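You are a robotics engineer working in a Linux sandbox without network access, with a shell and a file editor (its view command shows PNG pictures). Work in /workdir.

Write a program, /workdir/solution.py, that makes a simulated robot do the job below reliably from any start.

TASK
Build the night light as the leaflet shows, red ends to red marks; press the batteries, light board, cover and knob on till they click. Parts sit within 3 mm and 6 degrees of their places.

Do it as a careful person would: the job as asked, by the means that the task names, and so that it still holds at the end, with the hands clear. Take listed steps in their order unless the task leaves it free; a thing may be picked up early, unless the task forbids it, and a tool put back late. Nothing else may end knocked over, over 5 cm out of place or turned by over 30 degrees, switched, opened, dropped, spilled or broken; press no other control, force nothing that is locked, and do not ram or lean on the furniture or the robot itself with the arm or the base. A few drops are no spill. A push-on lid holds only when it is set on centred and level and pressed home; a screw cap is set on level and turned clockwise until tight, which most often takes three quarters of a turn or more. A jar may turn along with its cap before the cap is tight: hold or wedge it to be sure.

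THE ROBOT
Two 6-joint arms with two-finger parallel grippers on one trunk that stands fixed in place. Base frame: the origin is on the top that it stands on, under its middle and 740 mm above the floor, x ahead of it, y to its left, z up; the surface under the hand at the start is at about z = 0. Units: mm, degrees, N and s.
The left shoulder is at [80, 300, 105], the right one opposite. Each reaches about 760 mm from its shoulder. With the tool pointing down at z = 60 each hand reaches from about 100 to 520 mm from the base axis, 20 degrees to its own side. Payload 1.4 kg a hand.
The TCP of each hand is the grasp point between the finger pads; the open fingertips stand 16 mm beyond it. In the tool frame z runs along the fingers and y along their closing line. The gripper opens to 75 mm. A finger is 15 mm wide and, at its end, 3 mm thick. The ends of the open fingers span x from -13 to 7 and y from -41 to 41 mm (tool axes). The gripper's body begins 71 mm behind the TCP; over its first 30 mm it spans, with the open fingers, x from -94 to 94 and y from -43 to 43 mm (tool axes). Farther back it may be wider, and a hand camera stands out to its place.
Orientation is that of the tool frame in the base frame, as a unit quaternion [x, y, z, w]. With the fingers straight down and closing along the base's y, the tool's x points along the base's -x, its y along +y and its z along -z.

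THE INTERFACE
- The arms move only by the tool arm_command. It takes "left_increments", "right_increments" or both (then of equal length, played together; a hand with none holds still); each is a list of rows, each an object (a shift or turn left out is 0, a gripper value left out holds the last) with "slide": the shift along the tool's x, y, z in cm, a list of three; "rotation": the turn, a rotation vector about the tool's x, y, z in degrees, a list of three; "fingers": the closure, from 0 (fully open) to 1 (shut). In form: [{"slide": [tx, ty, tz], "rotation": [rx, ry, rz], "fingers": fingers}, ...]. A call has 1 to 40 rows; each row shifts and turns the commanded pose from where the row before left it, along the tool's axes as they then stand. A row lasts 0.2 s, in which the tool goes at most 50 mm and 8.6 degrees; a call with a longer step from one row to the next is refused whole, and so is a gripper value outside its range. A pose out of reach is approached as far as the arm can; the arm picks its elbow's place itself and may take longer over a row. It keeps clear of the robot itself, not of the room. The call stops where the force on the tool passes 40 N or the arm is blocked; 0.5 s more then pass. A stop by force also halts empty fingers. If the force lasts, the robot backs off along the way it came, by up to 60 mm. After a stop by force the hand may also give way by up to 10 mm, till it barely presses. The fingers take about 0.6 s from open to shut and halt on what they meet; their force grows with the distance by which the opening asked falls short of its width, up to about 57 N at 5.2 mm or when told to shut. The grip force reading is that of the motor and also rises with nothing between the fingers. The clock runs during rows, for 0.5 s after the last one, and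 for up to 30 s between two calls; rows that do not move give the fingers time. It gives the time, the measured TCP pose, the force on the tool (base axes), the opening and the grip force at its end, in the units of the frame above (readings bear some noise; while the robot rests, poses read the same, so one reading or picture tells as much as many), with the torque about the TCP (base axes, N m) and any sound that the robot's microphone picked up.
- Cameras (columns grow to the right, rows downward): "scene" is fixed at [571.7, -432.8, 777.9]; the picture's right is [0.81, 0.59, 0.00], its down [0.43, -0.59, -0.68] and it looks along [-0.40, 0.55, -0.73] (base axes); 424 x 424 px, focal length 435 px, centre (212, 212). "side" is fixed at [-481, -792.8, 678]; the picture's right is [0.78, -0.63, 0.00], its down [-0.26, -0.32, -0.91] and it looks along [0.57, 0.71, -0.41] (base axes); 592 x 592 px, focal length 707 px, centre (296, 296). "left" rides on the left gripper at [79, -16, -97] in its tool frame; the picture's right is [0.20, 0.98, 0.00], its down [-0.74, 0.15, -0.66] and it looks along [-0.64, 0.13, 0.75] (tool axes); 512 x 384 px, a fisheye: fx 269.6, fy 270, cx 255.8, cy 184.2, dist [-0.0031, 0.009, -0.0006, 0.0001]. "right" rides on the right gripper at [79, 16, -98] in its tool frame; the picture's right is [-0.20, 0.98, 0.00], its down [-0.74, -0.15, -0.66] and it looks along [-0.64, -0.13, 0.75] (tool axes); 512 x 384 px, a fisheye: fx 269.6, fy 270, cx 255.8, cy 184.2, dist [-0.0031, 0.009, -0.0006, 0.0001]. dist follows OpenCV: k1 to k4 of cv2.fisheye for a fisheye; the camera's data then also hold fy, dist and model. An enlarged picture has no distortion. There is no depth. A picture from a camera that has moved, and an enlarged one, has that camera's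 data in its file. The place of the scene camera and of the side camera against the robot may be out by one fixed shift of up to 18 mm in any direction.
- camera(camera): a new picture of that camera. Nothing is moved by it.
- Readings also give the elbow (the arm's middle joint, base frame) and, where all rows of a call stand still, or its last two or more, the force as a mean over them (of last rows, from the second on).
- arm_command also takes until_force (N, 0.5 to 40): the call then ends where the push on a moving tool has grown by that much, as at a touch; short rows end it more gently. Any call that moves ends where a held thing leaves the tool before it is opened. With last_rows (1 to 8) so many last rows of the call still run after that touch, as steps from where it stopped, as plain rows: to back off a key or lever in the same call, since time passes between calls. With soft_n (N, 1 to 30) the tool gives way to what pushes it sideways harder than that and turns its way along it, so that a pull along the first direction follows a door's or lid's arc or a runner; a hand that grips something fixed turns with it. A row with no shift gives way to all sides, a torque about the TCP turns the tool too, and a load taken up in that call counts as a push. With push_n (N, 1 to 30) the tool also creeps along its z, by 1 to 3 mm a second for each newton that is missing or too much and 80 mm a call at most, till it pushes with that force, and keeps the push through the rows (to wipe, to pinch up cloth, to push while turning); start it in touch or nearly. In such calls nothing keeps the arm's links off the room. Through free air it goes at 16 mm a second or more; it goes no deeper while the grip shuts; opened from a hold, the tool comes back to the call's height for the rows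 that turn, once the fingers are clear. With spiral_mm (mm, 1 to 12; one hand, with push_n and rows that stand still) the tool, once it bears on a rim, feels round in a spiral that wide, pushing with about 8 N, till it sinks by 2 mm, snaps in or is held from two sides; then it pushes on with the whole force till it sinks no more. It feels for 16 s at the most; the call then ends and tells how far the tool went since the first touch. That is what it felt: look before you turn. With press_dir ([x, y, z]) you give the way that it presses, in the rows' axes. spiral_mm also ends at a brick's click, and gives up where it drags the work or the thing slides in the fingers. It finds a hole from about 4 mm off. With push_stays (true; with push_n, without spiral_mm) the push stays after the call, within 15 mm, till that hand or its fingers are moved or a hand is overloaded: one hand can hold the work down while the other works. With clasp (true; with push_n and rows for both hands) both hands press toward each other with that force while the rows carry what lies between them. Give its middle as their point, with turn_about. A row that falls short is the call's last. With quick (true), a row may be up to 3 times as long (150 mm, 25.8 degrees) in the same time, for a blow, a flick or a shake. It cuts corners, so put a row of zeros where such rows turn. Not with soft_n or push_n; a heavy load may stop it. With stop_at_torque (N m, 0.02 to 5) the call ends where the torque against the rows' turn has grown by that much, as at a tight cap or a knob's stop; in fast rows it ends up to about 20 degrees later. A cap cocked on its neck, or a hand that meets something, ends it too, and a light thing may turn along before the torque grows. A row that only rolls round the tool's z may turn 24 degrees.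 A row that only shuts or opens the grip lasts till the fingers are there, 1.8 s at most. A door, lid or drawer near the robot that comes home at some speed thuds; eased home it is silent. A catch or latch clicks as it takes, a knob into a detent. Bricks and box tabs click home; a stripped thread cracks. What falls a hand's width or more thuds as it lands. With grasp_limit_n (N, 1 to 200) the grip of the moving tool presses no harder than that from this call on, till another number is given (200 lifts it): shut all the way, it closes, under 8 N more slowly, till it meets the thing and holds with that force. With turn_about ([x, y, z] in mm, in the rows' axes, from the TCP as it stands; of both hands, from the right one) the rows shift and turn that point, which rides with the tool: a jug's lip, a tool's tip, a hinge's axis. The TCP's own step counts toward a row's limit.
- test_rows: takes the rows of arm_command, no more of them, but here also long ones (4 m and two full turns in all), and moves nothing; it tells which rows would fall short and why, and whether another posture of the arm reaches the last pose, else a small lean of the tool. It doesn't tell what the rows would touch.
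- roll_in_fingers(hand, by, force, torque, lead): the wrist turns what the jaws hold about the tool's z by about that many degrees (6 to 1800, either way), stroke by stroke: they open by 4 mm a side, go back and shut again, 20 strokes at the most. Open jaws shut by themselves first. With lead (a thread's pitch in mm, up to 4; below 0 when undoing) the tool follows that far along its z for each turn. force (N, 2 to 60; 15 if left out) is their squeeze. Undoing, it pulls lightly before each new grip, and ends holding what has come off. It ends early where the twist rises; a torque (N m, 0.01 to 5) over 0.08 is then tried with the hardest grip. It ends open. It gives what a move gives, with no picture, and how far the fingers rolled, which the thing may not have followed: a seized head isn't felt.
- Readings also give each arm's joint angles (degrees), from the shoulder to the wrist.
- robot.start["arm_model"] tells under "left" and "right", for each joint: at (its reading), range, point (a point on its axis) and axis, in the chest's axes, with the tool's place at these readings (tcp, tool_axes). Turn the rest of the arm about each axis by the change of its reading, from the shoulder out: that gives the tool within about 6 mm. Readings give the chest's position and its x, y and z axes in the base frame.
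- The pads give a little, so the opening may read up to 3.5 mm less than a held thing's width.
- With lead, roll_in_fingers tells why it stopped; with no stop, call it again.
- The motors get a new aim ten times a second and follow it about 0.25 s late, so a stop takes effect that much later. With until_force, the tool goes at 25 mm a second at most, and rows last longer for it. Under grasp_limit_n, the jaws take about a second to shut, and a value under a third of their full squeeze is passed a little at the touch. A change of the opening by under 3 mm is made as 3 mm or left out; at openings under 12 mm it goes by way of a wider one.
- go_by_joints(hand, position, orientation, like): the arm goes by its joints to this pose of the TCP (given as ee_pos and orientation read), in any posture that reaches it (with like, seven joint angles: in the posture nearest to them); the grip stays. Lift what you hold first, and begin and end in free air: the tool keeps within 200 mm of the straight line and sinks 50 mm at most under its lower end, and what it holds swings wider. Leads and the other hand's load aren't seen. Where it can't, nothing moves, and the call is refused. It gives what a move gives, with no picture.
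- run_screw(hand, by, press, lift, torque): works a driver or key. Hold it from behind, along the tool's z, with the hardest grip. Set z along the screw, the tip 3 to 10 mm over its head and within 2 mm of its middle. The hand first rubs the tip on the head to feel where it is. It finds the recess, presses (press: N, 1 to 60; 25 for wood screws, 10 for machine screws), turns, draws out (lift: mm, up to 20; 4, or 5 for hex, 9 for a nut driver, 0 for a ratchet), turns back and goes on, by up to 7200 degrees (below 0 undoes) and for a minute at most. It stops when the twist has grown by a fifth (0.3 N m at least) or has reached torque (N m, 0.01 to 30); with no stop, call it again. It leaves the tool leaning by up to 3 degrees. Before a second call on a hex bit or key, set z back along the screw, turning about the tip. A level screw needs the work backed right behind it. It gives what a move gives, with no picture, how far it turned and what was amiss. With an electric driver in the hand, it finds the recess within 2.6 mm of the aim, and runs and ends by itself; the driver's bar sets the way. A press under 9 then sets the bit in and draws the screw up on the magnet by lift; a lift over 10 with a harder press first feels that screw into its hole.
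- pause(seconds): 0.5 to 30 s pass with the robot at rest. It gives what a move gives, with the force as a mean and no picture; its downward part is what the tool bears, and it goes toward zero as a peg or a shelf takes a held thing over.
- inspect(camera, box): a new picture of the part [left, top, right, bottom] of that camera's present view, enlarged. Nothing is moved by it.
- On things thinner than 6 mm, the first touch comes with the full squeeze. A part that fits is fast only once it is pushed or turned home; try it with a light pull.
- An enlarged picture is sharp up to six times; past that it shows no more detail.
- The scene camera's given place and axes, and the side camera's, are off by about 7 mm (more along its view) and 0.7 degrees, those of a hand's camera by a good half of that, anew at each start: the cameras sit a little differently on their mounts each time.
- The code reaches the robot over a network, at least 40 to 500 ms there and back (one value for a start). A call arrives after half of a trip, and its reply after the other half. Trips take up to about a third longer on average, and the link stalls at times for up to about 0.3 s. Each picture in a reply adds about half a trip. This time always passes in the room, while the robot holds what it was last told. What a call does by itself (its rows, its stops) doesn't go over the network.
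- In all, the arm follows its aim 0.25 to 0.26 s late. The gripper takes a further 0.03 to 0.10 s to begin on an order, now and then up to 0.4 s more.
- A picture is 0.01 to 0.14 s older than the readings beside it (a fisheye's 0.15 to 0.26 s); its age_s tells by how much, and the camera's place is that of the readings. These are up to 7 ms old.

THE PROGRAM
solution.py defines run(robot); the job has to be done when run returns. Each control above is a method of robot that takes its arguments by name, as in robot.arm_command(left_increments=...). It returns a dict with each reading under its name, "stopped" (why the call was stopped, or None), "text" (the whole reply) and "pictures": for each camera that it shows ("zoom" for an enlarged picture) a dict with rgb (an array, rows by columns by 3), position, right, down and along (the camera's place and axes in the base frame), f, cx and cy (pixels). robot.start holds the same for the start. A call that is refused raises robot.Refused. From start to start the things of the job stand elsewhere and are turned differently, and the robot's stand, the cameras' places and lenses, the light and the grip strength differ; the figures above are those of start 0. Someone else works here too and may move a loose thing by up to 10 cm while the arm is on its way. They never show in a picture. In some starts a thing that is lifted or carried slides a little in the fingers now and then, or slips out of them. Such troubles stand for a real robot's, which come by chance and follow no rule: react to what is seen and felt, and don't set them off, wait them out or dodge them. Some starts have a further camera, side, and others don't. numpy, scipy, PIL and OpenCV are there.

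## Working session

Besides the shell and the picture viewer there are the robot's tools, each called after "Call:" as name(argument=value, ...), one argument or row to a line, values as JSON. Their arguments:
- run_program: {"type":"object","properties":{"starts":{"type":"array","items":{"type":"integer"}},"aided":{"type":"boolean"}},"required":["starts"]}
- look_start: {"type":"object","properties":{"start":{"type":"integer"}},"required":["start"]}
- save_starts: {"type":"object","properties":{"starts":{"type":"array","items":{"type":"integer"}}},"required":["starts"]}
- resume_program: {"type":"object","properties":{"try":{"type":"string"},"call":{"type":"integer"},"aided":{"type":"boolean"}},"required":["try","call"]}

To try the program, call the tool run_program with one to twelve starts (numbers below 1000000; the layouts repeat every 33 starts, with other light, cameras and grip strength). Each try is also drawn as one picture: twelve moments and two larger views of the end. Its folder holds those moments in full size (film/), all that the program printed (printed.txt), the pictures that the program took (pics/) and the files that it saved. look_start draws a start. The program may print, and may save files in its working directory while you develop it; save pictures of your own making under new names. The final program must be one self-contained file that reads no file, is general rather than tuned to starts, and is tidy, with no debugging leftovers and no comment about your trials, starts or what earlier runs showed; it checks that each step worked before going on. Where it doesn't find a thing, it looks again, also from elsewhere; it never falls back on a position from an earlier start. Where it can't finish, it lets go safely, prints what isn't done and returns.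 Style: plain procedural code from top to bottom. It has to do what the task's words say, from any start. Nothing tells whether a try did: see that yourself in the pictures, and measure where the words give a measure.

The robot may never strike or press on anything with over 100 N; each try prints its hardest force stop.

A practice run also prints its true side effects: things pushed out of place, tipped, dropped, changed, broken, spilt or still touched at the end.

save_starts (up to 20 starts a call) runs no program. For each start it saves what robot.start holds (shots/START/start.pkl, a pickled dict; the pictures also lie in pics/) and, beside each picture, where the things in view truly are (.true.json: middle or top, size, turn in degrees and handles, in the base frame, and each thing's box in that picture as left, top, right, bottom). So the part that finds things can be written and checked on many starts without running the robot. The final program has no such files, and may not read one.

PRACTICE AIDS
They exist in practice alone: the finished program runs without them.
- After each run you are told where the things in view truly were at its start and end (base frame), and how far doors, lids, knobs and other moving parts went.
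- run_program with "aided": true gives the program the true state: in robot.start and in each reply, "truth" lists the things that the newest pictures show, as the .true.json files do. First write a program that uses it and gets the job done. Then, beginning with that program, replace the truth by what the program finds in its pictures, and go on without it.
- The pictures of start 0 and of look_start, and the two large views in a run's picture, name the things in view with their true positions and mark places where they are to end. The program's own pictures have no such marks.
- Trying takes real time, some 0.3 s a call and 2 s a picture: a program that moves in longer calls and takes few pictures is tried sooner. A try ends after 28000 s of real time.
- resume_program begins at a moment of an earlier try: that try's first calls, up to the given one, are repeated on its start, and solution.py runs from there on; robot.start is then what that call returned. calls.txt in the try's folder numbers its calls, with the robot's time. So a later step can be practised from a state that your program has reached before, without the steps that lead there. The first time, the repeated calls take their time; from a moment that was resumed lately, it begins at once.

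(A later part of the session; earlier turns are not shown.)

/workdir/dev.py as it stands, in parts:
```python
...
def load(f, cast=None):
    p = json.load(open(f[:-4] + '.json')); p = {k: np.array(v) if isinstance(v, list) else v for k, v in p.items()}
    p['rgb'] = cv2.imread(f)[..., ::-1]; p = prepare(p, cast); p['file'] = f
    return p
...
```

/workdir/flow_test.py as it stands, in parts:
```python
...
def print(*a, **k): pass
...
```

Call:
run_program(
  starts=[96,97,98,99,100,101,102,103,104,105,106,107],
)

```text
start 96: the program ran to its end; ended at 683 s after 368 calls; force stops 0; side effects: none; picture: runs/043_start96/film.png
truly, at the start (base frame, mm): lamp base middle [167.0, 33.0, 27.0], turned -33.0 degrees; wave panel middle [267.0, -124.0, 31.0], turned -109.0 degrees; hill panel middle [310.0, -140.0, 43.0], turned -109.0 degrees; mountain panel middle [354.0, -155.0, 56.0], turned -109.0 degrees; sun panel middle [396.0, -169.0, 70.0], turned -109.0 degrees; battery middle [163.0, 242.0, 7.0], turned 28.0 degrees; battery middle [258.0, 292.0, 7.0], turned -176.0 degrees; light board middle [445.0, 190.0, 8.0], turned 73.0 degrees; slotted cover middle [405.0, 19.0, 22.0], turned 102.0 degrees; dimmer knob middle [357.0, 347.0, 9.0], turned -6.0 degrees; panel rack middle [332.0, -147.0, 10.0], turned -109.0 degrees; battery rest middle [260.0, 430.0, 7.0], turned 0.0 degrees; leaflet middle [590.0, 65.0, 133.0], turned -91.0 degrees
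truly, at the end (base frame, mm): lamp base middle [166.0, 32.0, 27.0], turned -32.0 degrees; wave panel middle [167.0, 34.0, 65.0], turned 148.0 degrees; hill panel middle [173.0, 44.0, 77.0], turned -33.0 degrees; mountain panel middle [179.0, 53.0, 90.0], turned 148.0 degrees; sun panel middle [185.0, 62.0, 104.0], turned -32.0 degrees; battery middle [117.0, 30.0, 28.0], turned -33.0 degrees; battery middle [185.0, -13.0, 27.0], turned -33.0 degrees; light board middle [176.0, 48.0, 24.0], turned -33.0 degrees; slotted cover middle [166.0, 32.0, 32.0], turned -32.0 degrees; dimmer knob middle [151.0, 9.0, 51.0], turned -42.0 degrees; battery rest middle [260.0, 431.0, 7.0], turned 0.0 degrees; panel rack middle [331.0, -147.0, 10.0], turned -109.0 degrees
Trying again: the fingers missed the second battery
Trying again: the fingers missed the second battery
Trying again: the hill slipped out of the fingers
The night light is built.
calls 368 cpu 66

start 97: the program ran to its end; ended at 650 s after 318 calls; force stops 0; side effects: none; picture: runs/043_start97/film.png
truly, at the start (base frame, mm): lamp base middle [267.0, 128.0, 27.0], turned 173.0 degrees; wave panel middle [170.0, -5.0, 31.0], turned -106.0 degrees; hill panel middle [214.0, -18.0, 43.0], turned -106.0 degrees; mountain panel middle [258.0, -31.0, 56.0], turned -106.0 degrees; sun panel middle [301.0, -44.0, 70.0], turned -106.0 degrees; battery middle [544.0, 563.0, 7.0], turned -45.0 degrees; battery middle [295.0, 583.0, 10.0], turned 58.0 degrees; light board middle [245.0, 646.0, 8.0], turned -1.0 degrees; slotted cover middle [201.0, 447.0, 22.0], turned -145.0 degrees; dimmer knob middle [229.0, 268.0, 9.0], turned 92.0 degrees; leaflet middle [619.0, 264.0, 133.0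], turned -97.0 degrees; panel rack middle [236.0, -25.0, 10.0], turned -106.0 degrees; battery rest middle [339.0, 619.0, 7.0], turned 1.0 degrees
truly, at the end (base frame, mm): lamp base middle [268.0, 128.0, 27.0], turned 173.0 degrees; wave panel middle [267.0, 126.0, 65.0], turned -7.0 degrees; hill panel middle [266.0, 115.0, 77.0], turned -7.0 degrees; mountain panel middle [264.0, 104.0, 90.0], turned -7.0 degrees; sun panel middle [263.0, 93.0, 104.0], turned -7.0 degrees; battery middle [311.0, 151.0, 27.0], turned 172.0 degrees; battery middle [231.0, 161.0, 27.0], turned 174.0 degrees; light board middle [265.0, 110.0, 24.0], turned 173.0 degrees; slotted cover middle [268.0, 128.0, 32.0], turned 173.0 degrees; dimmer knob middle [271.0, 156.0, 51.0], turned -50.0 degrees; panel rack middle [235.0, -24.0, 10.0], turned -107.0 degrees; battery rest middle [341.0, 621.0, 7.0], turned 0.0 degrees
The night light is built.
calls 318 cpu 49

start 98: the program ran to its end; ended at 624 s after 333 calls; force stops 0; side effects: none; picture: runs/043_start98/film.png
truly, at the start (base frame, mm): lamp base middle [267.0, -30.0, 27.0], turned -81.0 degrees; wave panel middle [156.0, -221.0, 31.0], turned -76.0 degrees; hill panel middle [201.0, -210.0, 43.0], turned -76.0 degrees; mountain panel middle [246.0, -199.0, 56.0], turned -76.0 degrees; sun panel middle [289.0, -188.0, 70.0], turned -76.0 degrees; battery middle [185.0, 454.0, 7.0], turned -86.0 degrees; battery middle [370.0, 276.0, 7.0], turned 27.0 degrees; light board middle [353.0, 124.0, 8.0], turned -77.0 degrees; slotted cover middle [224.0, 250.0, 22.0], turned -94.0 degrees; dimmer knob middle [394.0, 502.0, 9.0], turned -78.0 degrees; battery rest middle [260.0, 430.0,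 7.0], turned 0.0 degrees; panel rack middle [223.0, -205.0, 10.0], turned -76.0 degrees; leaflet middle [582.0, -69.0, 133.0], turned -107.0 degrees
truly, at the end (base frame, mm): lamp base middle [267.0, -31.0, 27.0], turned -81.0 degrees; wave panel middle [269.0, -30.0, 65.0], turned -80.0 degrees; hill panel middle [280.0, -28.0, 77.0], turned -80.0 degrees; mountain panel middle [291.0, -27.0, 90.0], turned -80.0 degrees; sun panel middle [302.0, -25.0, 104.0], turned -80.0 degrees; battery middle [246.0, -75.0, 27.0], turned -81.0 degrees; battery middle [233.0, 4.0, 27.0], turned -81.0 degrees; light board middle [286.0, -28.0, 24.0], turned -81.0 degrees; slotted cover middle [267.0, -31.0, 32.0], turned -81.0 degrees; dimmer knob middle [239.0, -35.0, 51.0], turned -85.0 degrees; panel rack middle [224.0, -205.0, 10.0], turned -76.0 degrees; battery rest middle [260.0, 430.0, 7.0], turned 0.0 degrees
Trying again: the second battery is not where it was
The night light is built.
calls 333 cpu 58

start 99: the program ran to its end; ended at 661 s after 326 calls; force stops 0; side effects: none; picture: runs/043_start99/film.png
truly, at the start (base frame, mm): lamp base middle [151.0, 56.0, 27.0], turned -4.0 degrees; wave panel middle [187.0, -81.0, 31.0], turned -106.0 degrees; hill panel middle [231.0, -93.0, 43.0], turned -106.0 degrees; mountain panel middle [275.0, -106.0, 56.0], turned -106.0 degrees; sun panel middle [318.0, -118.0, 70.0], turned -106.0 degrees; battery middle [368.0, 323.0, 7.0], turned -68.0 degrees; battery middle [228.0, 531.0, 7.0], turned -123.0 degrees; light board middle [171.0, 288.0, 8.0], turned 144.0 degrees; slotted cover middle [390.0, 78.0, 22.0], turned -78.0 degrees; dimmer knob middle [297.0, 187.0, 9.0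], turned -89.0 degrees; battery rest middle [260.0, 430.0, 7.0], turned 0.0 degrees; panel rack middle [253.0, -99.0, 10.0], turned -106.0 degrees; leaflet middle [591.0, 16.0, 133.0], turned -87.0 degrees
truly, at the end (base frame, mm): lamp base middle [152.0, 55.0, 27.0], turned -4.0 degrees; wave panel middle [151.0, 57.0, 65.0], turned -4.0 degrees; hill panel middle [152.0, 68.0, 77.0], turned -4.0 degrees; mountain panel middle [153.0, 79.0, 90.0], turned -3.0 degrees; sun panel middle [154.0, 90.0, 104.0], turned -4.0 degrees; battery middle [190.0, 24.0, 27.0], turned -4.0 degrees; light board middle [153.0, 74.0, 24.0], turned -3.0 degrees; slotted cover middle [152.0, 55.0, 32.0], turned -4.0 degrees; dimmer knob middle [150.0, 27.0, 51.0], turned 150.0 degrees; battery rest middle [260.0, 430.0, 7.0], turned 0.0 degrees; panel rack middle [253.0, -99.0, 10.0], turned -106.0 degrees
Trying again: the second battery is not where it was
Trying again: the rack is not where it was
The night light is built.
calls 326 cpu 66

start 100: the program ran to its end; ended at 684 s after 309 calls; force stops 0; side effects: none; picture: runs/043_start100/film.png
truly, at the start (base frame, mm): lamp base middle [245.0, 211.0, 27.0], turned -122.0 degrees; wave panel middle [112.0, 23.0, 31.0], turned -110.0 degrees; hill panel middle [156.0, 7.0, 43.0], turned -110.0 degrees; mountain panel middle [199.0, -9.0, 56.0], turned -110.0 degrees; sun panel middle [241.0, -24.0, 70.0], turned -110.0 degrees; battery middle [53.0, 536.0, 7.0], turned 50.0 degrees; battery middle [380.0, 751.0, 7.0], turned 101.0 degrees; light board middle [222.0, 375.0, 8.0], turned 76.0 degrees; slotted cover middle [439.0, 253.0, 22.0], turned 89.0 degrees; dimmer knob middle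 [306.0, 489.0, 9.0], turned 115.0 degrees; leaflet middle [613.0, 278.0, 133.0], turned -92.0 degrees; battery rest middle [260.0, 630.0, 7.0], turned 0.0 degrees; panel rack middle [177.0, -1.0, 10.0], turned -110.0 degrees
truly, at the end (base frame, mm): lamp base middle [244.0, 210.0, 27.0], turned -122.0 degrees; wave panel middle [246.0, 209.0, 65.0], turned 58.0 degrees; hill panel middle [256.0, 203.0, 77.0], turned 57.0 degrees; mountain panel middle [265.0, 198.0, 90.0], turned -122.0 degrees; sun panel middle [274.0, 192.0, 104.0], turned -122.0 degrees; battery middle [199.0, 192.0, 28.0], turned -123.0 degrees; battery middle [242.0, 259.0, 28.0], turned -123.0 degrees; light board middle [260.0, 200.0, 24.0], turned -122.0 degrees; slotted cover middle [244.0, 210.0, 32.0], turned -122.0 degrees; dimmer knob middle [221.0, 225.0, 51.0], turned -5.0 degrees; battery rest middle [260.0, 630.0, 7.0], turned 0.0 degrees; panel rack middle [177.0, -1.0, 10.0], turned -110.0 degrees; leaflet middle [613.0, 278.0, 133.0], turned -92.0 degrees
The night light is built.
calls 309 cpu 51

start 101: the program ran to its end; ended at 591 s after 310 calls; force stops 0; side effects: none; picture: runs/043_start101/film.png
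truly, at the start (base frame, mm): lamp base middle [181.0, 212.0, 27.0], turned -97.0 degrees; wave panel middle [119.0, 11.0, 31.0], turned -81.0 degrees; hill panel middle [164.0, 18.0, 43.0], turned -81.0 degrees; mountain panel middle [210.0, 25.0, 56.0], turned -81.0 degrees; sun panel middle [254.0, 31.0, 70.0], turned -81.0 degrees; battery middle [95.0, 543.0, 7.0], turned -24.0 degrees; light board middle [480.0, 538.0, 8.0], turned -28.0 degrees; slotted cover middle [351.0, 318.0, 22.0], turned -83.0 degrees; dimmer knob middle [270.0, 755.0, 9.0], turned 109.0 degrees; leaflet middle [585.0, 206.0, 133.0], turned -91.0 degrees; panel rack middle [187.0, 21.0, 10.0], turned -81.0 degrees; battery rest middle [260.0, 630.0, 7.0], turned 0.0 degrees
truly, at the end (base frame, mm): lamp base middle [180.0, 212.0, 27.0], turned -96.0 degrees; wave panel middle [183.0, 212.0, 65.0], turned -96.0 degrees; hill panel middle [193.0, 210.0, 77.0], turned -96.0 degrees; mountain panel middle [205.0, 209.0, 90.0], turned -96.0 degrees; sun panel middle [215.0, 208.0, 104.0], turned -96.0 degrees; battery middle [148.0, 175.0, 27.0], turned -96.0 degrees; light board middle [199.0, 210.0, 24.0], turned -96.0 degrees; slotted cover middle [180.0, 212.0, 32.0], turned -96.0 degrees; dimmer knob middle [152.0, 215.0, 51.0], turned -77.0 degrees; panel rack middle [186.0, 21.0, 10.0], turned -82.0 degrees; battery rest middle [260.0, 630.0, 7.0], turned 0.0 degrees; leaflet middle [585.0, 206.0, 133.0], turned -91.0 degrees
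The night light is built.
calls 310 cpu 52

start 102: the program ran to its end; ended at 596 s after 348 calls; force stops 0; side effects: none; picture: runs/043_start102/film.png
truly, at the start (base frame, mm): lamp base middle [412.0, 189.0, 27.0], turned 9.0 degrees; wave panel middle [287.0, 61.0, 31.0], turned -162.0 degrees; hill panel middle [301.0, 17.0, 43.0], turned -162.0 degrees; mountain panel middle [315.0, -27.0, 56.0], turned -162.0 degrees; sun panel middle [329.0, -69.0, 70.0], turned -162.0 degrees; battery middle [601.0, 183.0, 7.0], turned 143.0 degrees; battery middle [550.0, 279.0, 7.0], turned 135.0 degrees; light board middle [634.0, 335.0, 8.0], turned 26.0 degrees; slotted cover middle [357.0, 453.0, 22.0], turned -120.0 degrees; dimmer knob middle [499.0, 428.0, 9.0], turned 28.0 degrees; battery rest middle [629.0, 474.0, 7.0], turned -45.0 degrees; panel rack middle [308.0, -5.0, 10.0], turned -162.0 degrees; leaflet middle [535.0, -118.0, 133.0], turned -145.0 degrees
truly, at the end (base frame, mm): lamp base middle [412.0, 188.0, 27.0], turned 8.0 degrees; wave panel middle [412.0, 191.0, 65.0], turned -172.0 degrees; hill panel middle [411.0, 202.0, 77.0], turned -172.0 degrees; mountain panel middle [408.0, 213.0, 90.0], turned -172.0 degrees; sun panel middle [407.0, 224.0, 104.0], turned -172.0 degrees; battery middle [456.0, 166.0, 28.0], turned 8.0 degrees; battery middle [377.0, 155.0, 27.0], turned 8.0 degrees; light board middle [410.0, 207.0, 24.0], turned 8.0 degrees; slotted cover middle [412.0, 188.0, 32.0], turned 8.0 degrees; dimmer knob middle [416.0, 161.0, 51.0], turned 35.0 degrees; leaflet middle [535.0, -118.0, 133.0], turned -145.0 degrees; panel rack middle [307.0, -4.0, 10.0], turned -163.0 degrees
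The night light is built.
calls 348 cpu 54

start 103: the program ran to its end; ended at 677 s after 364 calls; force stops 0; side effects: none; picture: runs/043_start103/film.png
truly, at the start (base frame, mm): lamp base middle [196.0, 72.0, 27.0], turned 158.0 degrees; wave panel middle [184.0, -224.0, 31.0], turned -64.0 degrees; hill panel middle [225.0, -203.0, 43.0], turned -64.0 degrees; mountain panel middle [267.0, -183.0, 56.0], turned -64.0 degrees; sun panel middle [307.0, -163.0, 70.0], turned -64.0 degrees; battery middle [502.0, 328.0, 7.0], turned 163.0 degrees; battery middle [404.0, 334.0, 7.0], turned 54.0 degrees; light board middle [379.0, 565.0, 8.0], turned 49.0 degrees; slotted cover middle [275.0, 244.0, 22.0], turned -175.0 degrees; dimmer knob middle [334.0, -6.0, 9.0], turned 108.0 degrees; panel rack middle [246.0, -193.0, 10.0], turned -64.0 degrees; battery rest middle [260.0, 430.0, 7.0], turned 0.0 degrees; leaflet middle [573.0, 43.0, 133.0], turned -96.0 degrees
truly, at the end (base frame, mm): lamp base middle [196.0, 72.0, 27.0], turned 157.0 degrees; wave panel middle [195.0, 69.0, 65.0], turned 158.0 degrees; hill panel middle [191.0, 60.0, 77.0], turned 158.0 degrees; mountain panel middle [187.0, 50.0, 90.0], turned -23.0 degrees; sun panel middle [182.0, 39.0, 104.0], turned -23.0 degrees; battery middle [244.0, 82.0, 28.0], turned 157.0 degrees; battery middle [170.0, 113.0, 28.0], turned 158.0 degrees; light board middle [189.0, 54.0, 24.0], turned 158.0 degrees; slotted cover middle [196.0, 72.0, 32.0], turned 157.0 degrees; dimmer knob middle [207.0, 98.0, 51.0], turned 85.0 degrees; battery rest middle [260.0, 430.0, 7.0], turned 0.0 degrees; panel rack middle [246.0, -193.0, 10.0], turned -64.0 degrees
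Trying again: the fingers missed the hill
The night light is built.
calls 364 cpu 60

start 104: the program ran to its end; ended at 625 s after 325 calls; force stops 0; side effects: none; picture: runs/043_start104/film.png
truly, at the start (base frame, mm): lamp base middle [420.0, 281.0, 27.0], turned -83.0 degrees; wave panel middle [137.0, -129.0, 31.0], turned -56.0 degrees; hill panel middle [175.0, -103.0, 43.0], turned -56.0 degrees; mountain panel middle [213.0, -77.0, 56.0], turned -56.0 degrees; sun panel middle [249.0, -51.0, 70.0], turned -56.0 degrees; battery middle [396.0, 571.0, 7.0], turned 98.0 degrees; battery middle [186.0, 410.0, 7.0], turned 145.0 degrees; light board middle [488.0, 462.0, 8.0], turned -107.0 degrees; slotted cover middle [277.0, 98.0, 22.0], turned 96.0 degrees; dimmer knob middle [412.0, 476.0, 9.0], turned 30.0 degrees; battery rest middle [260.0, 530.0, 7.0], turned 0.0 degrees; panel rack middle [194.0, -90.0, 10.0], turned -56.0 degrees
truly, at the end (base frame, mm): lamp base middle [419.0, 281.0, 27.0], turned -83.0 degrees; wave panel middle [422.0, 281.0, 65.0], turned -83.0 degrees; hill panel middle [432.0, 283.0, 77.0], turned -83.0 degrees; mountain panel middle [444.0, 284.0, 90.0], turned -83.0 degrees; sun panel middle [454.0, 285.0, 104.0], turned -83.0 degrees; battery middle [386.0, 317.0, 28.0], turned -83.0 degrees; battery middle [397.0, 238.0, 28.0], turned -83.0 degrees; light board middle [438.0, 283.0, 24.0], turned -83.0 degrees; slotted cover middle [419.0, 281.0, 32.0], turned -83.0 degrees; dimmer knob middle [392.0, 277.0, 51.0], turned -160.0 degrees; battery rest middle [260.0, 530.0, 7.0], turned 0.0 degrees; panel rack middle [194.0, -90.0, 10.0], turned -56.0 degrees
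Trying again: the knob is not where it was
The night light is built.
calls 325 cpu 54

start 105: the program ran to its end; ended at 673 s after 347 calls; force stops 0; side effects: none; picture: runs/043_start105/film.png
truly, at the start (base frame, mm): lamp base middle [299.0, 93.0, 27.0], turned 176.0 degrees; wave panel middle [257.0, -182.0, 31.0], turned -91.0 degrees; hill panel middle [303.0, -183.0, 43.0], turned -91.0 degrees; mountain panel middle [349.0, -184.0, 56.0], turned -91.0 degrees; sun panel middle [393.0, -185.0, 70.0], turned -91.0 degrees; battery middle [543.0, 371.0, 7.0], turned 109.0 degrees; battery middle [172.0, 102.0, 7.0], turned 138.0 degrees; light board middle [113.0, 22.0, 8.0], turned 46.0 degrees; slotted cover middle [301.0, 255.0, 22.0], turned 170.0 degrees; dimmer knob middle [424.0, 328.0, 9.0], turned 139.0 degrees; panel rack middle [326.0, -184.0, 10.0], turned -91.0 degrees; battery rest middle [260.0, 430.0, 7.0], turned 0.0 degrees; leaflet middle [612.0, 103.0, 133.0], turned -88.0 degrees
truly, at the end (base frame, mm): lamp base middle [299.0, 93.0, 27.0], turned 177.0 degrees; wave panel middle [298.0, 91.0, 65.0], turned 177.0 degrees; hill panel middle [297.0, 80.0, 77.0], turned -4.0 degrees; mountain panel middle [297.0, 68.0, 90.0], turned 176.0 degrees; sun panel middle [297.0, 57.0, 104.0], turned 176.0 degrees; battery middle [260.0, 123.0, 27.0], turned 176.0 degrees; light board middle [297.0, 74.0, 24.0], turned 176.0 degrees; slotted cover middle [299.0, 93.0, 32.0], turned 176.0 degrees; dimmer knob middle [300.0, 121.0, 51.0], turned -118.0 degrees; battery rest middle [260.0, 430.0, 7.0], turned 0.0 degrees; panel rack middle [326.0, -184.0, 10.0], turned -91.0 degrees
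Trying again: the second battery has moved
Trying again: the knob is not where it was
Trying again: the hill slipped out of the fingers
The night light is built.
calls 347 cpu 59

start 106: the program ran to its end; ended at 520 s after 284 calls; force stops 0; side effects: none; picture: runs/043_start106/film.png
truly, at the start (base frame, mm): lamp base middle [277.0, 158.0, 27.0], turned 91.0 degrees; wave panel middle [257.0, -100.0, 31.0], turned -73.0 degrees; hill panel middle [301.0, -87.0, 43.0], turned -73.0 degrees; mountain panel middle [345.0, -73.0, 56.0], turned -73.0 degrees; sun panel middle [388.0, -61.0, 70.0], turned -73.0 degrees; battery middle [367.0, 505.0, 7.0], turned 147.0 degrees; battery middle [166.0, 608.0, 7.0], turned -7.0 degrees; light board middle [433.0, 541.0, 8.0], turned 102.0 degrees; slotted cover middle [199.0, 392.0, 22.0], turned -101.0 degrees; dimmer knob middle [401.0, 341.0, 9.0], turned 17.0 degrees; battery rest middle [260.0, 530.0, 7.0], turned 0.0 degrees; panel rack middle [323.0, -80.0, 10.0], turned -73.0 degrees
truly, at the end (base frame, mm): lamp base middle [278.0, 157.0, 27.0], turned 92.0 degrees; wave panel middle [276.0, 157.0, 65.0], turned -88.0 degrees; hill panel middle [265.0, 157.0, 77.0], turned -88.0 degrees; mountain panel middle [254.0, 157.0, 90.0], turned -88.0 degrees; sun panel middle [243.0, 156.0, 104.0], turned -88.0 degrees; battery middle [308.0, 118.0, 28.0], turned 92.0 degrees; battery middle [305.0, 198.0, 28.0], turned 92.0 degrees; light board middle [259.0, 157.0, 24.0], turned 92.0 degrees; slotted cover middle [278.0, 157.0, 32.0], turned 92.0 degrees; dimmer knob middle [306.0, 158.0, 51.0], turned -130.0 degrees; battery rest middle [260.0, 530.0, 7.0], turned 0.0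 degrees; panel rack middle [324.0, -80.0, 10.0], turned -73.0 degrees; leaflet middle [612.0, 238.0, 133.0], turned -95.0 degrees
The night light is built.
calls 284 cpu 43

start 107: the program ran to its end; ended at 611 s after 329 calls; force stops 0; side effects: none; picture: runs/043_start107/film.png
truly, at the start (base frame, mm): lamp base middle [352.0, -79.0, 27.0], turned 48.0 degrees; wave panel middle [404.0, -356.0, 31.0], turned -10.0 degrees; hill panel middle [413.0, -310.0, 43.0], turned -10.0 degrees; mountain panel middle [421.0, -265.0, 56.0], turned -10.0 degrees; sun panel middle [429.0, -221.0, 70.0], turned -10.0 degrees; battery middle [153.0, 191.0, 7.0], turned -69.0 degrees; battery middle [122.0, 138.0, 7.0], turned 15.0 degrees; light board middle [247.0, -242.0, 8.0], turned -96.0 degrees; slotted cover middle [206.0, 22.0, 22.0], turned 104.0 degrees; dimmer knob middle [67.0, -73.0, 9.0], turned 59.0 degrees; panel rack middle [417.0, -288.0, 10.0], turned -10.0 degrees; leaflet middle [526.0, 135.0, 133.0], turned -35.0 degrees; battery rest middle [21.0, 134.0, 7.0], turned 45.0 degrees
truly, at the end (base frame, mm): lamp base middle [352.0, -79.0, 27.0], turned 48.0 degrees; wave panel middle [404.0, -356.0, 31.0], turned -10.0 degrees; hill panel middle [413.0, -310.0, 43.0], turned -10.0 degrees; mountain panel middle [421.0, -265.0, 56.0], turned -10.0 degrees; sun panel middle [429.0, -221.0, 70.0], turned -10.0 degrees; battery middle [112.0, 232.0, 7.0], turned -69.0 degrees; battery middle [346.0, -127.0, 27.0], turned 49.0 degrees; light board middle [247.0, -242.0, 8.0], turned -96.0 degrees; slotted cover middle [206.0, 22.0, 22.0], turned 104.0 degrees; dimmer knob middle [67.0, -73.0, 9.0], turned 59.0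 degrees; panel rack middle [417.0, -288.0, 10.0], turned -10.0 degrees; battery rest middle [21.0, 134.0, 7.0], turned 45.0 degrees; leaflet middle [526.0, 135.0, 133.0], turned -35.0 degrees
Trying again: the second battery is not where it was
Trying again: the second battery has moved
Trying again: the fingers missed the second battery
Trying again: the second battery has moved
Trying again: the fingers missed the second battery
Trying again: the fingers missed the second battery
Trying again: the fingers missed the second battery
Trying again: the fingers missed the second battery
Trying again: the fingers missed the second battery
Trying again: the fingers missed the second battery
Trying again: the fingers missed the second battery
Trying again: the fingers missed the second battery
Trying again: the fingers missed the second battery
Trying again: the fingers missed the second battery
Trying again: the fingers missed the second battery
Trying again: the fingers missed the second battery
Trying again: the fingers missed the second battery
Trying again: the fingers missed the second battery
Trying again: the fingers missed the second battery
Trying again: no hand can take the second battery as it seems to lie
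Trying again: the fingers missed the second battery
Trying again: the fingers missed the second battery
Trying again: no hand can take the second battery as it seems to lie
Trying again: no hand can take the second battery as it seems to lie
Stopped: the second battery could not be fitted
Not fitted: second battery, board, cover, knob, wave, hill, mountain, sun
calls 329 cpu 79
```

```bash
cd /workdir
ls runs/043_start107 | head -30; wc runs/043_start107/said.txt; cut -c1-220 runs/043_start107/said.txt | head -150
```

```text
calls.txt
film
film.png
log.pkl
pics
printed.txt
said.txt
solution.py
t001.jpg
t002.jpg
t003.jpg
t004.jpg
t005.jpg
t006.jpg
t007.jpg
t008.jpg
t009.jpg
t010.jpg
t011.jpg
t012.jpg
t013.jpg
t014.jpg
t015.jpg
t016.jpg
t017.jpg
t018.jpg
t019.jpg
t020.jpg
t021.jpg
t022.jpg
  344  5141 29370 runs/043_start107/said.txt
[4 6s]   #1 mount hand share 1.00 n 112 odd -1 moved [-1.  -0.7 -3.4 -0.3 -0.2  0.2]
[6 9s]   #2 mount hand share 1.00 n 172 odd -1 moved [ 0.  -0.   0.1 -0.   0.  -0. ]
[8 11s]   #3 mount hand share 1.00 n 84 odd -1 moved [ 0.2 -0.  -0.3  0.  -0.   0. ]
[12 18s]   #4 mount hand share 1.00 n 105 odd -1 moved [-2.4 -3.3 -1.1 -0.1  0.1  0.3]
[14 20s]   #5 mount hand share 1.00 n 170 odd -1 moved [ 0.  -0.   0.1  0.   0.1  0.1]
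[16 23s]   #6 mount hand share 1.00 n 87 odd -1 moved [ 0.1  0.1 -0.3 -0.  -0.  -0. ]
[17 23s]   leaflet scene 0.89 [544.  149.4   2.4]
[20 32s]   mark base [356.5 -81.6] 0.46
[21 32s]   #7 found 0.54 True base share 0.90 n 342 odd 0 moved [ 2.8  1.2  0.1  1.3 -1.2  1.4]
[21 32s]   mark cover [221.1   6.6] 0.48
[22 32s]   mark cover [ 455.9 -217.5] 0.10
[22 32s]   mark rack [ 424.4 -256.7] 0.16
[22 32s]   mark rack [231.2  15.3] 0.06
[22 32s]   mark board [ 247.6 -251.5] 0.34
[23 32s]   #8 found 0.56 True board share 0.94 n 236 odd 0 moved [ -0.2  -1.3   1.5  -0.   -0.1 -19.1]
[23 32s]   mark knob [ 68.9 -78.3] 0.75
[24 32s]   #9 found 0.88 True knob share 1.00 n 51 odd 0 moved [ 2.6 -3.5  4.9  0.1  0.4 -1.8]
[26 41s]   mark cover [ 856.4 -626.5] 0.12
[26 41s]   mark cover [ 407.1 -341.7] 0.11
[26 41s]   mark rack [ 427.5 -256.1] 0.24
[27 41s]   #10 found 0.64 True rack share 0.89 n 375 odd 3 moved [ -1.4 -42.3   1.6  -1.2   0.4   4.6]
[29 51s]   mark cover [203.2  22.2] 0.63
[30 51s]   #11 found 0.62 True cover share 1.00 n 298 odd 0 moved [-0.8 -0.1  1.4  0.  -0.1 -0.1]
[30 51s]   mark first battery [116.8 136.8] 0.69
[31 51s]   #12 found 0.83 True first battery share 0.98 n 102 odd 3 moved [  3.3   2.7  -3.5  -0.4   0.6 -11.5]
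[31 51s]   mark second battery [148.8 191.2] 0.61
[32 51s]   #13 found 0.83 True second battery share 0.97 n 78 odd 4 moved [-4.   2.1 -3.5  0.4 -0.5  6.4]
[34 61s]   mark rest [ 206.6 -571.5] 0.15
[34 61s]   mark rest [ 384.8 -747.9] 0.12
[36 67s]   mark rest [ 16.2 134.6] 0.83
[37 67s]   #14 found 0.87 True rest share 0.92 n 87 odd 2 moved [-1.9 -3.2 -1.5 -1.  -0.8  1.1]
[39 74s]   leaflet left 0.72 [532.4 151.8   5.7]
[39 74s] ===== first battery right score 134 True out [0. 0. 1.] pitch 20
[42 85s]   #15 observe first battery share 0.95 n 92 odd 10 moved [ 3.5  5.8 -3.5  0.7 -3.  -2.3]
[44 89s]   #16 observe first battery share 0.72 n 89 odd 9 moved [ 1.  -4.1  5.7  0.   2.1  1.2]
[46 91s]   #17 observe first battery share 0.79 n 119 odd 4 moved [ 0.9 -0.7 -0.5 -0.4  1.2 -0.1]
[50 98s]     unsettled [ 0.4 -0.8  0.9  0.1  0.2  0.1]
[51 100s] closed first battery 12.6 [0.2 0.  0.5 0.  0.1 0.1]
[53 102s]   #18 held first battery share 0.78 n 70 odd -1 moved [ 1.2 -0.2 -0.2  0.4  0.3 -0.3]
[55 111s]   #19 observe base share 0.83 n 331 odd 1 moved [1.  2.1 0.4 0.  0.1 0.2]
[56 111s]   #20 held first battery share 0.83 n 75 odd -1 moved [-0.4 -0.1  0.3  0.2  0.2 -0.4]
[58 114s]   #21 observe base share 0.82 n 319 odd 1 moved [ 0.2  0.3  0.3  0.  -0.1  0.1]
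[63 122s]     unsettled [-0.6 -1.  -0.4  0.1 -0.2 -0.1]
[63 122s] try first battery base (0, 0) 0
[64 124s] down first battery [-0.3 -0.3  5.  -0.2 -0.1 -0.1] [-0.5 -0.7  3.2]
[66 128s]   pressed 11 True [0.3 0.6 8.7]
[71 136s]   #22 observe first battery share 0.85 n 93 odd 5 moved [-1.8 -1.2  0.9  0.  -1.9  0.8]
[71 136s] ===== second battery left score 87 True out [0. 0. 1.] pitch 5
[74 146s]   #23 observe second battery share 1.00 n 60 odd 8 moved [  7.2   6.7 -12.3   1.7  -1.4  -0.7]
[76 154s]   #24 UNSEEN second battery share 0.00 n 0 odd -1 moved [ 0.  0.  0. -0. -0.  0.]
[78 160s]   #25 UNSEEN second battery share 0.00 n 0 odd -1 moved [-0. -0.  0. -0.  0.  0.]
[78 160s] SETBACK the second battery is not where it was
[80 163s]   mark second battery [118.5 233.3] 0.69
[81 163s]   #26 found 0.84 True second battery share 0.98 n 90 odd 1 moved [ 0.  -0.6 -0.4 -1.8 -2.  -6.1]
[81 163s] ===== second battery left score -47 True out [0. 0. 1.] pitch 15
[83 169s]   #27 observe second battery share 0.99 n 97 odd 5 moved [-4.3 -5.   2.4 -1.4  1.3 -1.1]
[84 177s]   STOPPED <re.Match object; span=(332, 361), match='as far as the arm can: row 34'> 28.3
[85 180s]   STOPPED <re.Match object; span=(331, 360), match='as far as the arm can: row 10'> 28.3
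[86 180s]   #28 observe second battery share 0.74 n 84 odd 16 moved [ 5.2 -4.5 -4.1 -0.2 -2.4  0.8]
[86 180s] SETBACK the second battery has moved
[86 180s] ===== second battery left score -253 False out [0. 0. 1.] pitch 25
[87 186s]   STOPPED <re.Match object; span=(328, 357), match='as far as the arm can: row 14'> 28.3
[88 186s]   #29 observe second battery share 0.95 n 130 odd 5 moved [-0.   0.9  1.2 -1.   1.  -0.8]
[89 187s]   STOPPED <re.Match object; span=(330, 358), match='as far as the arm can: row 1'> 28.3
[90 187s]   #30 observe second battery share 0.96 n 133 odd 5 moved [ 0.1  0.1  0.6 -1.3  0.8 -0.5]
[91 188s]   STOPPED <re.Match object; span=(327, 355), match='as far as the arm can: row 1'> 28.3
[92 189s]   STOPPED <re.Match object; span=(327, 355), match='as far as the arm can: row 1'> 28.3
[93 190s]   STOPPED <re.Match object; span=(325, 353), match='as far as the arm can: row 1'> 28.3
[94 191s]   STOPPED <re.Match object; span=(331, 359), match='as far as the arm can: row 1'> 28.3
[94 191s]     unsettled [-12.1  18.9  36.9  -0.3   1.6  -1. ]
[94 191s] closed second battery 28.3 [-12.1  19.   36.9  -0.3   1.6  -1. ]
[96 194s]   STOPPED <re.Match object; span=(327, 355), match='as far as the arm can: row 1'> 28.3
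[96 194s] SETBACK the fingers missed the second battery
[98 199s]   mark second battery [115.  233.9] 0.66
[99 199s]   #31 found 0.85 True second battery share 0.96 n 109 odd 1 moved [ 0.4 -0.4 -0.7 -0.2 -2.2  7.1]
[99 199s] ===== second battery left score -167 True out [0. 0. 1.] pitch 25
[100 208s]   STOPPED <re.Match object; span=(331, 360), match='as far as the arm can: row 24'> 28.3
[101 208s]   #32 observe second battery share 0.96 n 110 odd 6 moved [-2.4 -2.   0.8  0.9  2.6 -1.9]
[101 208s] SETBACK the second battery has moved
[101 208s] ===== second battery left score -337 False out [0. 0. 1.] pitch 25
[102 213s]   STOPPED <re.Match object; span=(332, 361), match='as far as the arm can: row 13'> 28.3
[103 213s]   #33 observe second battery share 0.93 n 131 odd 4 moved [-0.4  0.1  0.2  0.8  0.1 -0.2]
[104 214s]   STOPPED <re.Match object; span=(331, 359), match='as far as the arm can: row 1'> 28.3
[105 214s]   #34 observe second battery share 0.96 n 136 odd 2 moved [-0.2  0.   0.1  0.7 -0.1 -0. ]
[106 216s]   STOPPED <re.Match object; span=(334, 362), match='as far as the arm can: row 1'> 28.3
[107 216s]   STOPPED <re.Match object; span=(330, 358), match='as far as the arm can: row 1'> 28.3
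[108 217s]   STOPPED <re.Match object; span=(330, 358), match='as far as the arm can: row 1'> 28.3
[109 218s]   STOPPED <re.Match object; span=(332, 360), match='as far as the arm can: row 1'> 28.3
[109 218s]     unsettled [-8.2 17.6 35.3 -2.7  1.1 -0.9]
[109 218s] closed second battery 28.3 [-8.2 17.6 35.3 -2.7  1.1 -0.9]
[111 221s]   STOPPED <re.Match object; span=(332, 360), match='as far as the arm can: row 2'> 28.3
[111 221s] SETBACK the fingers missed the second battery
[113 226s]   mark second battery [111.3 234.8] 0.75
[114 226s]   #35 found 0.86 True second battery share 0.99 n 120 odd 2 moved [-0.1  0.2 -2.8 -0.5  0.3 -6.2]
[114 226s] ===== second battery left score -390 False out [0. 0. 1.] pitch 25
[115 234s]   STOPPED <re.Match object; span=(330, 359), match='as far as the arm can: row 23'> 28.3
[116 234s]   #36 observe second battery share 0.96 n 125 odd 4 moved [ 1.2 -0.5  0.2 -1.3 -0.3 -0.1]
[117 236s]   STOPPED <re.Match object; span=(328, 356), match='as far as the arm can: row 1'> 28.3
[118 236s]   #37 observe second battery share 0.93 n 127 odd 4 moved [ 0.1 -0.  -0.3 -1.3 -0.2 -0. ]
[119 237s]   STOPPED <re.Match object; span=(330, 358), match='as far as the arm can: row 1'> 28.3
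[120 238s]   STOPPED <re.Match object; span=(331, 359), match='as far as the arm can: row 1'> 28.3
[121 239s]   STOPPED <re.Match object; span=(332, 360), match='as far as the arm can: row 1'> 28.3
[122 240s]   STOPPED <re.Match object; span=(331, 359), match='as far as the arm can: row 1'> 28.3
[122 240s]     unsettled [-16.9  15.4  36.9   1.    0.4  -0.9]
[122 240s] closed second battery 28.3 [-16.9  15.4  36.9   1.    0.4  -0.9]
[124 242s]   STOPPED <re.Match object; span=(331, 359), match='as far as the arm can: row 1'> 28.3
[124 242s] SETBACK the fingers missed the second battery
[126 247s]   mark second battery [112.5 233.4] 0.71
[127 247s]   #38 found 0.83 True second battery share 0.96 n 110 odd 1 moved [ -1.   -0.6  -2.7  -0.   -0.4 -20.4]
[127 247s] ===== second battery left score -433 False out [0. 0. 1.] pitch 25
[128 254s]   STOPPED <re.Match object; span=(332, 361), match='as far as the arm can: row 16'> 28.3
[129 254s]   #39 observe second battery share 0.95 n 125 odd 3 moved [-0.7 -1.2  0.3 -1.   0.3 -0.8]
[130 255s]   STOPPED <re.Match object; span=(330, 358), match='as far as the arm can: row 1'> 28.3
[131 255s]   #40 observe second battery share 0.95 n 134 odd 2 moved [-0.1  0.   0.3 -1.   0.1 -0.2]
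[132 256s]   STOPPED <re.Match object; span=(331, 359), match='as far as the arm can: row 1'> 28.3
[133 257s]   STOPPED <re.Match object; span=(334, 362), match='as far as the arm can: row 1'> 28.3
[134 258s]   STOPPED <re.Match object; span=(332, 360), match='as far as the arm can: row 1'> 28.3
[135 259s]   STOPPED <re.Match object; span=(335, 363), match='as far as the arm can: row 1'> 28.3
[135 259s]     unsettled [-13.1  13.7  35.4   0.4   1.   -0.4]
[135 259s] closed second battery 28.3 [-13.1  13.7  35.4   0.4   1.   -0.4]
[137 262s]   STOPPED <re.Match object; span=(333, 361), match='as far as the arm can: row 1'> 28.3
[137 262s] SETBACK the fingers missed the second battery
[139 269s]   mark second battery [113.3 236.1] 0.68
[140 269s]   #41 found 0.86 True second battery share 0.99 n 111 odd 1 moved [ 0.2 -0.6 -1.5 -0.6 -0.3  6.2]
[140 269s] ===== second battery left score -485 False out [0. 0. 1.] pitch 25
[141 279s]   STOPPED <re.Match object; span=(333, 362), match='as far as the arm can: row 32'> 28.3
[142 279s]   #42 observe second battery share 0.94 n 116 odd 3 moved [ 0.2 -1.1  0.4 -0.9 -0.3  0.1]
[143 280s]   STOPPED <re.Match object; span=(334, 362), match='as far as the arm can: row 1'> 28.3
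[144 280s]   #43 observe second battery share 0.95 n 128 odd 3 moved [-0.1 -0.3 -0.2 -0.9 -0.5 -0. ]
[145 282s]   STOPPED <re.Match object; span=(333, 361), match='as far as the arm can: row 1'> 28.3
[146 283s]   STOPPED <re.Match object; span=(336, 364), match='as far as the arm can: row 1'> 28.3
[147 284s]   STOPPED <re.Match object; span=(336, 364), match='as far as the arm can: row 1'> 28.3
[148 285s]   STOPPED <re.Match object; span=(333, 361), match='as far as the arm can: row 1'> 28.3
[148 285s]     unsettled [-14.5  15.9  34.3   0.1  -1.6   0.4]
[148 285s] closed second battery 28.3 [-14.5  15.9  34.3   0.1  -1.6   0.4]
[150 287s]   STOPPED <re.Match object; span=(332, 360), match='as far as the arm can: row 1'> 28.3
[150 287s] SETBACK the fingers missed the second battery
[152 292s]   mark second battery [112.  235.5] 0.71
[153 292s]   #44 found 0.80 True second battery share 0.98 n 104 odd 1 moved [-0.1  0.4  0.3 -0.1  1.3 -8.7]
[153 292s] ===== second battery left score -539 False out [0. 0. 1.] pitch 20
[154 298s]   STOPPED <re.Match object; span=(329, 358), match='as far as the arm can: row 17'> 28.3
[155 298s]   #45 observe second battery share 0.94 n 124 odd 2 moved [ 0.8  0.3  0.4 -0.6 -0.2 -0.6]
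[156 300s]   STOPPED <re.Match object; span=(328, 356), match='as far as the arm can: row 1'> 28.3
[157 300s]   #46 observe second battery share 0.94 n 131 odd 2 moved [ 0.  -0.   0.1 -0.7 -0.4 -0. ]
[158 301s]   STOPPED <re.Match object; span=(331, 359), match='as far as the arm can: row 1'> 28.3
[159 302s]   STOPPED <re.Match object; span=(333, 361), match='as far as the arm can: row 1'> 28.3
[160 303s]   STOPPED <re.Match object; span=(335, 363), match='as far as the arm can: row 1'> 28.3
[161 304s]   STOPPED <re.Match object; span=(332, 360), match='as far as the arm can: row 1'> 28.3
[161 304s]     unsettled [-11.2  16.4  36.3   0.4  -1.7  -1.5]
[161 304s] closed second battery 28.3 [-11.2  16.4  36.3   0.4  -1.7  -1.5]
```

View /workdir/runs/043_start107/film.png

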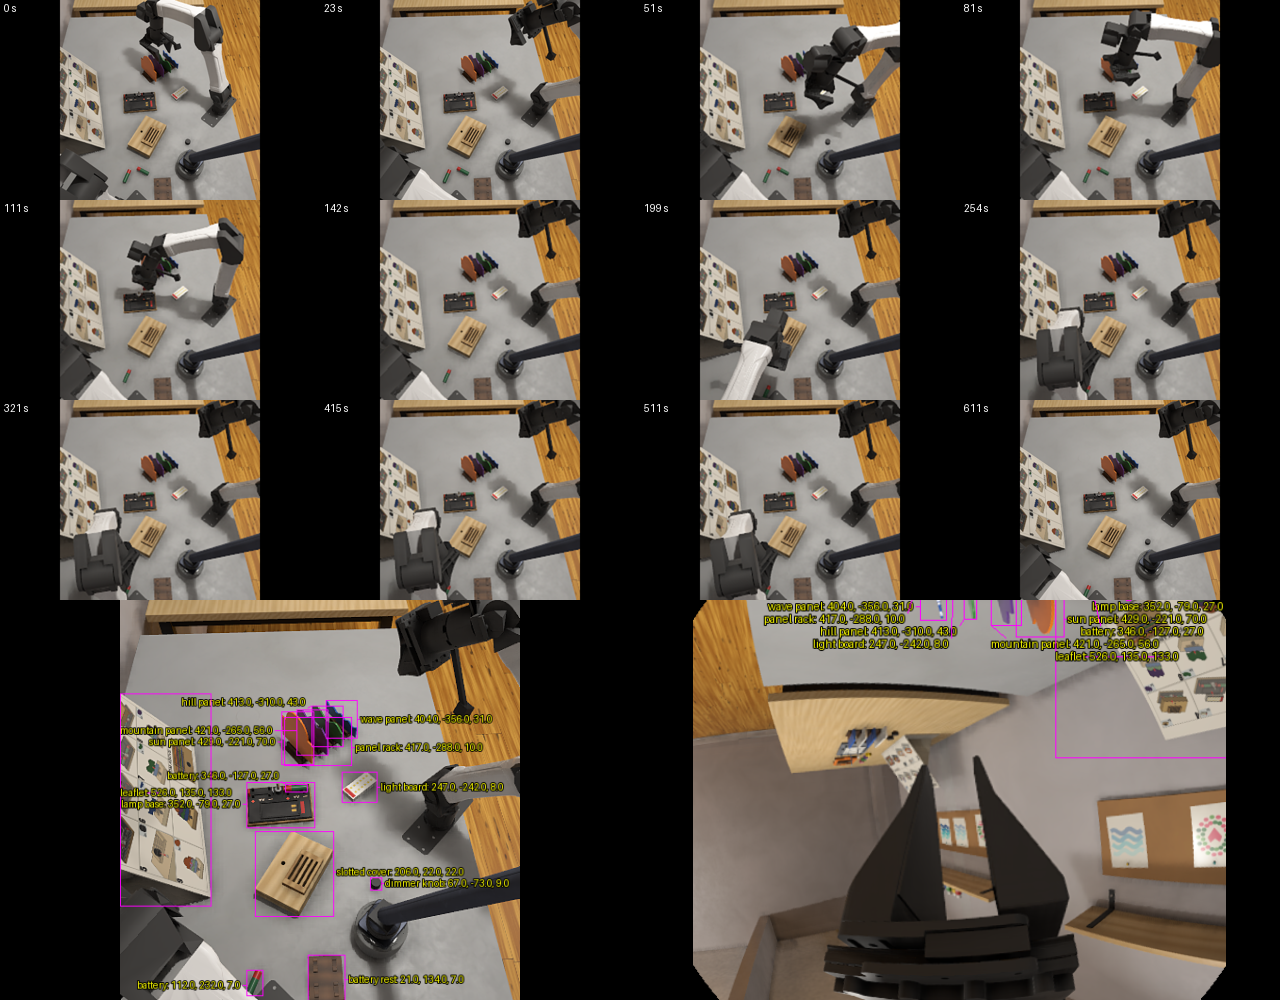

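```bash
cd /workdir && sed -n 150,344p runs/043_start107/said.txt | grep -v STOPPED | cut -c1-160 | grep -E "=====|SETBACK|unsettled" | head -90; python3 - <<'E'
import pickle
L=pickle.load(open('runs/043_start107/log.pkl','rb'))
print(type(L),len(L))
for i in (84,85,87):
    for k in (i-1,i):
        e=L[k]
        print(k,type(e), (e.keys() if isinstance(e,dict) else [type(x) for x in e]))
E
cat calls.py | head -40
```

```text
[163 307s] SETBACK the fingers missed the second battery
[166 313s] ===== second battery left score -581 False out [0. 0. 1.] pitch 20
[174 327s]     unsettled [-11.7  17.7  36.4  -0.2  -0.4  -0.3]
[176 330s] SETBACK the fingers missed the second battery
[179 334s] ===== second battery left score -635 False out [0. 0. 1.] pitch 25
[187 348s]     unsettled [-14.5  18.7  34.9  -0.1   0.6  -0.4]
[189 350s] SETBACK the fingers missed the second battery
[192 355s] ===== second battery left score -678 False out [0. 0. 1.] pitch 20
[200 369s]     unsettled [-8.2 17.5 37.7  0.4  1.4 -0.4]
[202 371s] SETBACK the fingers missed the second battery
[205 379s] ===== second battery left score -734 False out [0. 0. 1.] pitch 25
[213 395s]     unsettled [-15.5  18.7  34.7  -0.2   0.8  -0.3]
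[215 397s] SETBACK the fingers missed the second battery
[218 405s] ===== second battery left score -779 False out [0. 0. 1.] pitch 20
[226 420s]     unsettled [-9.8 17.7 35.8 -0.5 -0.2 -0.1]
[228 423s] SETBACK the fingers missed the second battery
[231 428s] ===== second battery left score -834 False out [0. 0. 1.] pitch 20
[239 441s]     unsettled [-13.   17.5  35.4  -0.1  -0.8  -0.1]
[241 444s] SETBACK the fingers missed the second battery
[244 448s] ===== second battery left score -876 False out [0. 0. 1.] pitch 20
[252 461s]     unsettled [-10.   15.2  34.5  -0.9   0.5   0.5]
[254 464s] SETBACK the fingers missed the second battery
[257 470s] ===== second battery left score -734 True out [0. 0. 1.] pitch 20
[265 486s]     unsettled [-12.6  17.3  39.6  -0.1  -2.3  -0.3]
[267 488s] SETBACK the fingers missed the second battery
[270 496s] ===== second battery left score -931 False out [0. 0. 1.] pitch 15
[278 513s]     unsettled [-7.3 18.6 37.   0.1 -2.1 -0. ]
[280 515s] SETBACK the fingers missed the second battery
[283 523s] ===== second battery left score -983 False out [0. 0. 1.] pitch 15
[291 539s]     unsettled [-6.3 18.  35.8 -1.  -1.  -0.1]
[293 541s] SETBACK the fingers missed the second battery
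[296 547s] ===== second battery left score -1023 False out [0. 0. 1.] pitch 15
[296 547s] SETBACK no hand can take the second battery as it seems to lie
[299 551s] ===== second battery left score -868 True out [0. 0. 1.] pitch 25
[307 567s]     unsettled [-15.2  19.2  38.5  -1.3   2.7  -1.2]
[309 569s] SETBACK the fingers missed the second battery
[312 575s] ===== second battery left score -916 True out [0. 0. 1.] pitch 20
[320 591s]     unsettled [-11.   16.3  39.3   0.2  -1.   -0.1]
[322 593s] SETBACK the fingers missed the second battery
[325 600s] ===== second battery left score -1112 False out [0. 0. 1.] pitch 15
[325 600s] SETBACK no hand can take the second battery as it seems to lie
[328 605s] ===== second battery left score -1116 False out [0. 0. 1.] pitch 15
[328 605s] SETBACK no hand can take the second battery as it seems to lie
<class 'dict'> 4
import pickle,sys,numpy as np
np.set_printoptions(precision=1, suppress=True, linewidth=200)
d=pickle.load(open('runs/%s/log.pkl'%sys.argv[1],'rb'))
h=sys.argv[2]
for i in range(int(sys.argv[3]),int(sys.argv[4])+1):
    n,kw,r,t=d['log'][i]
    if h+'_ee_pos' in r and n=='arm_command':
        print(i,'%.1f'%r['time_s'],np.array(r[h+'_ee_pos']),'F',np.array(r.get(h+'_mean force',r[h+'_force'])),'op',r[h+'_opening'],r[h+'_gripper_force'],r.get('heard'),r['stopped'])
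    else: print(i,n)Traceback (most recent call last):
  File "<stdin>", line 6, in <module>
KeyError: 83
```

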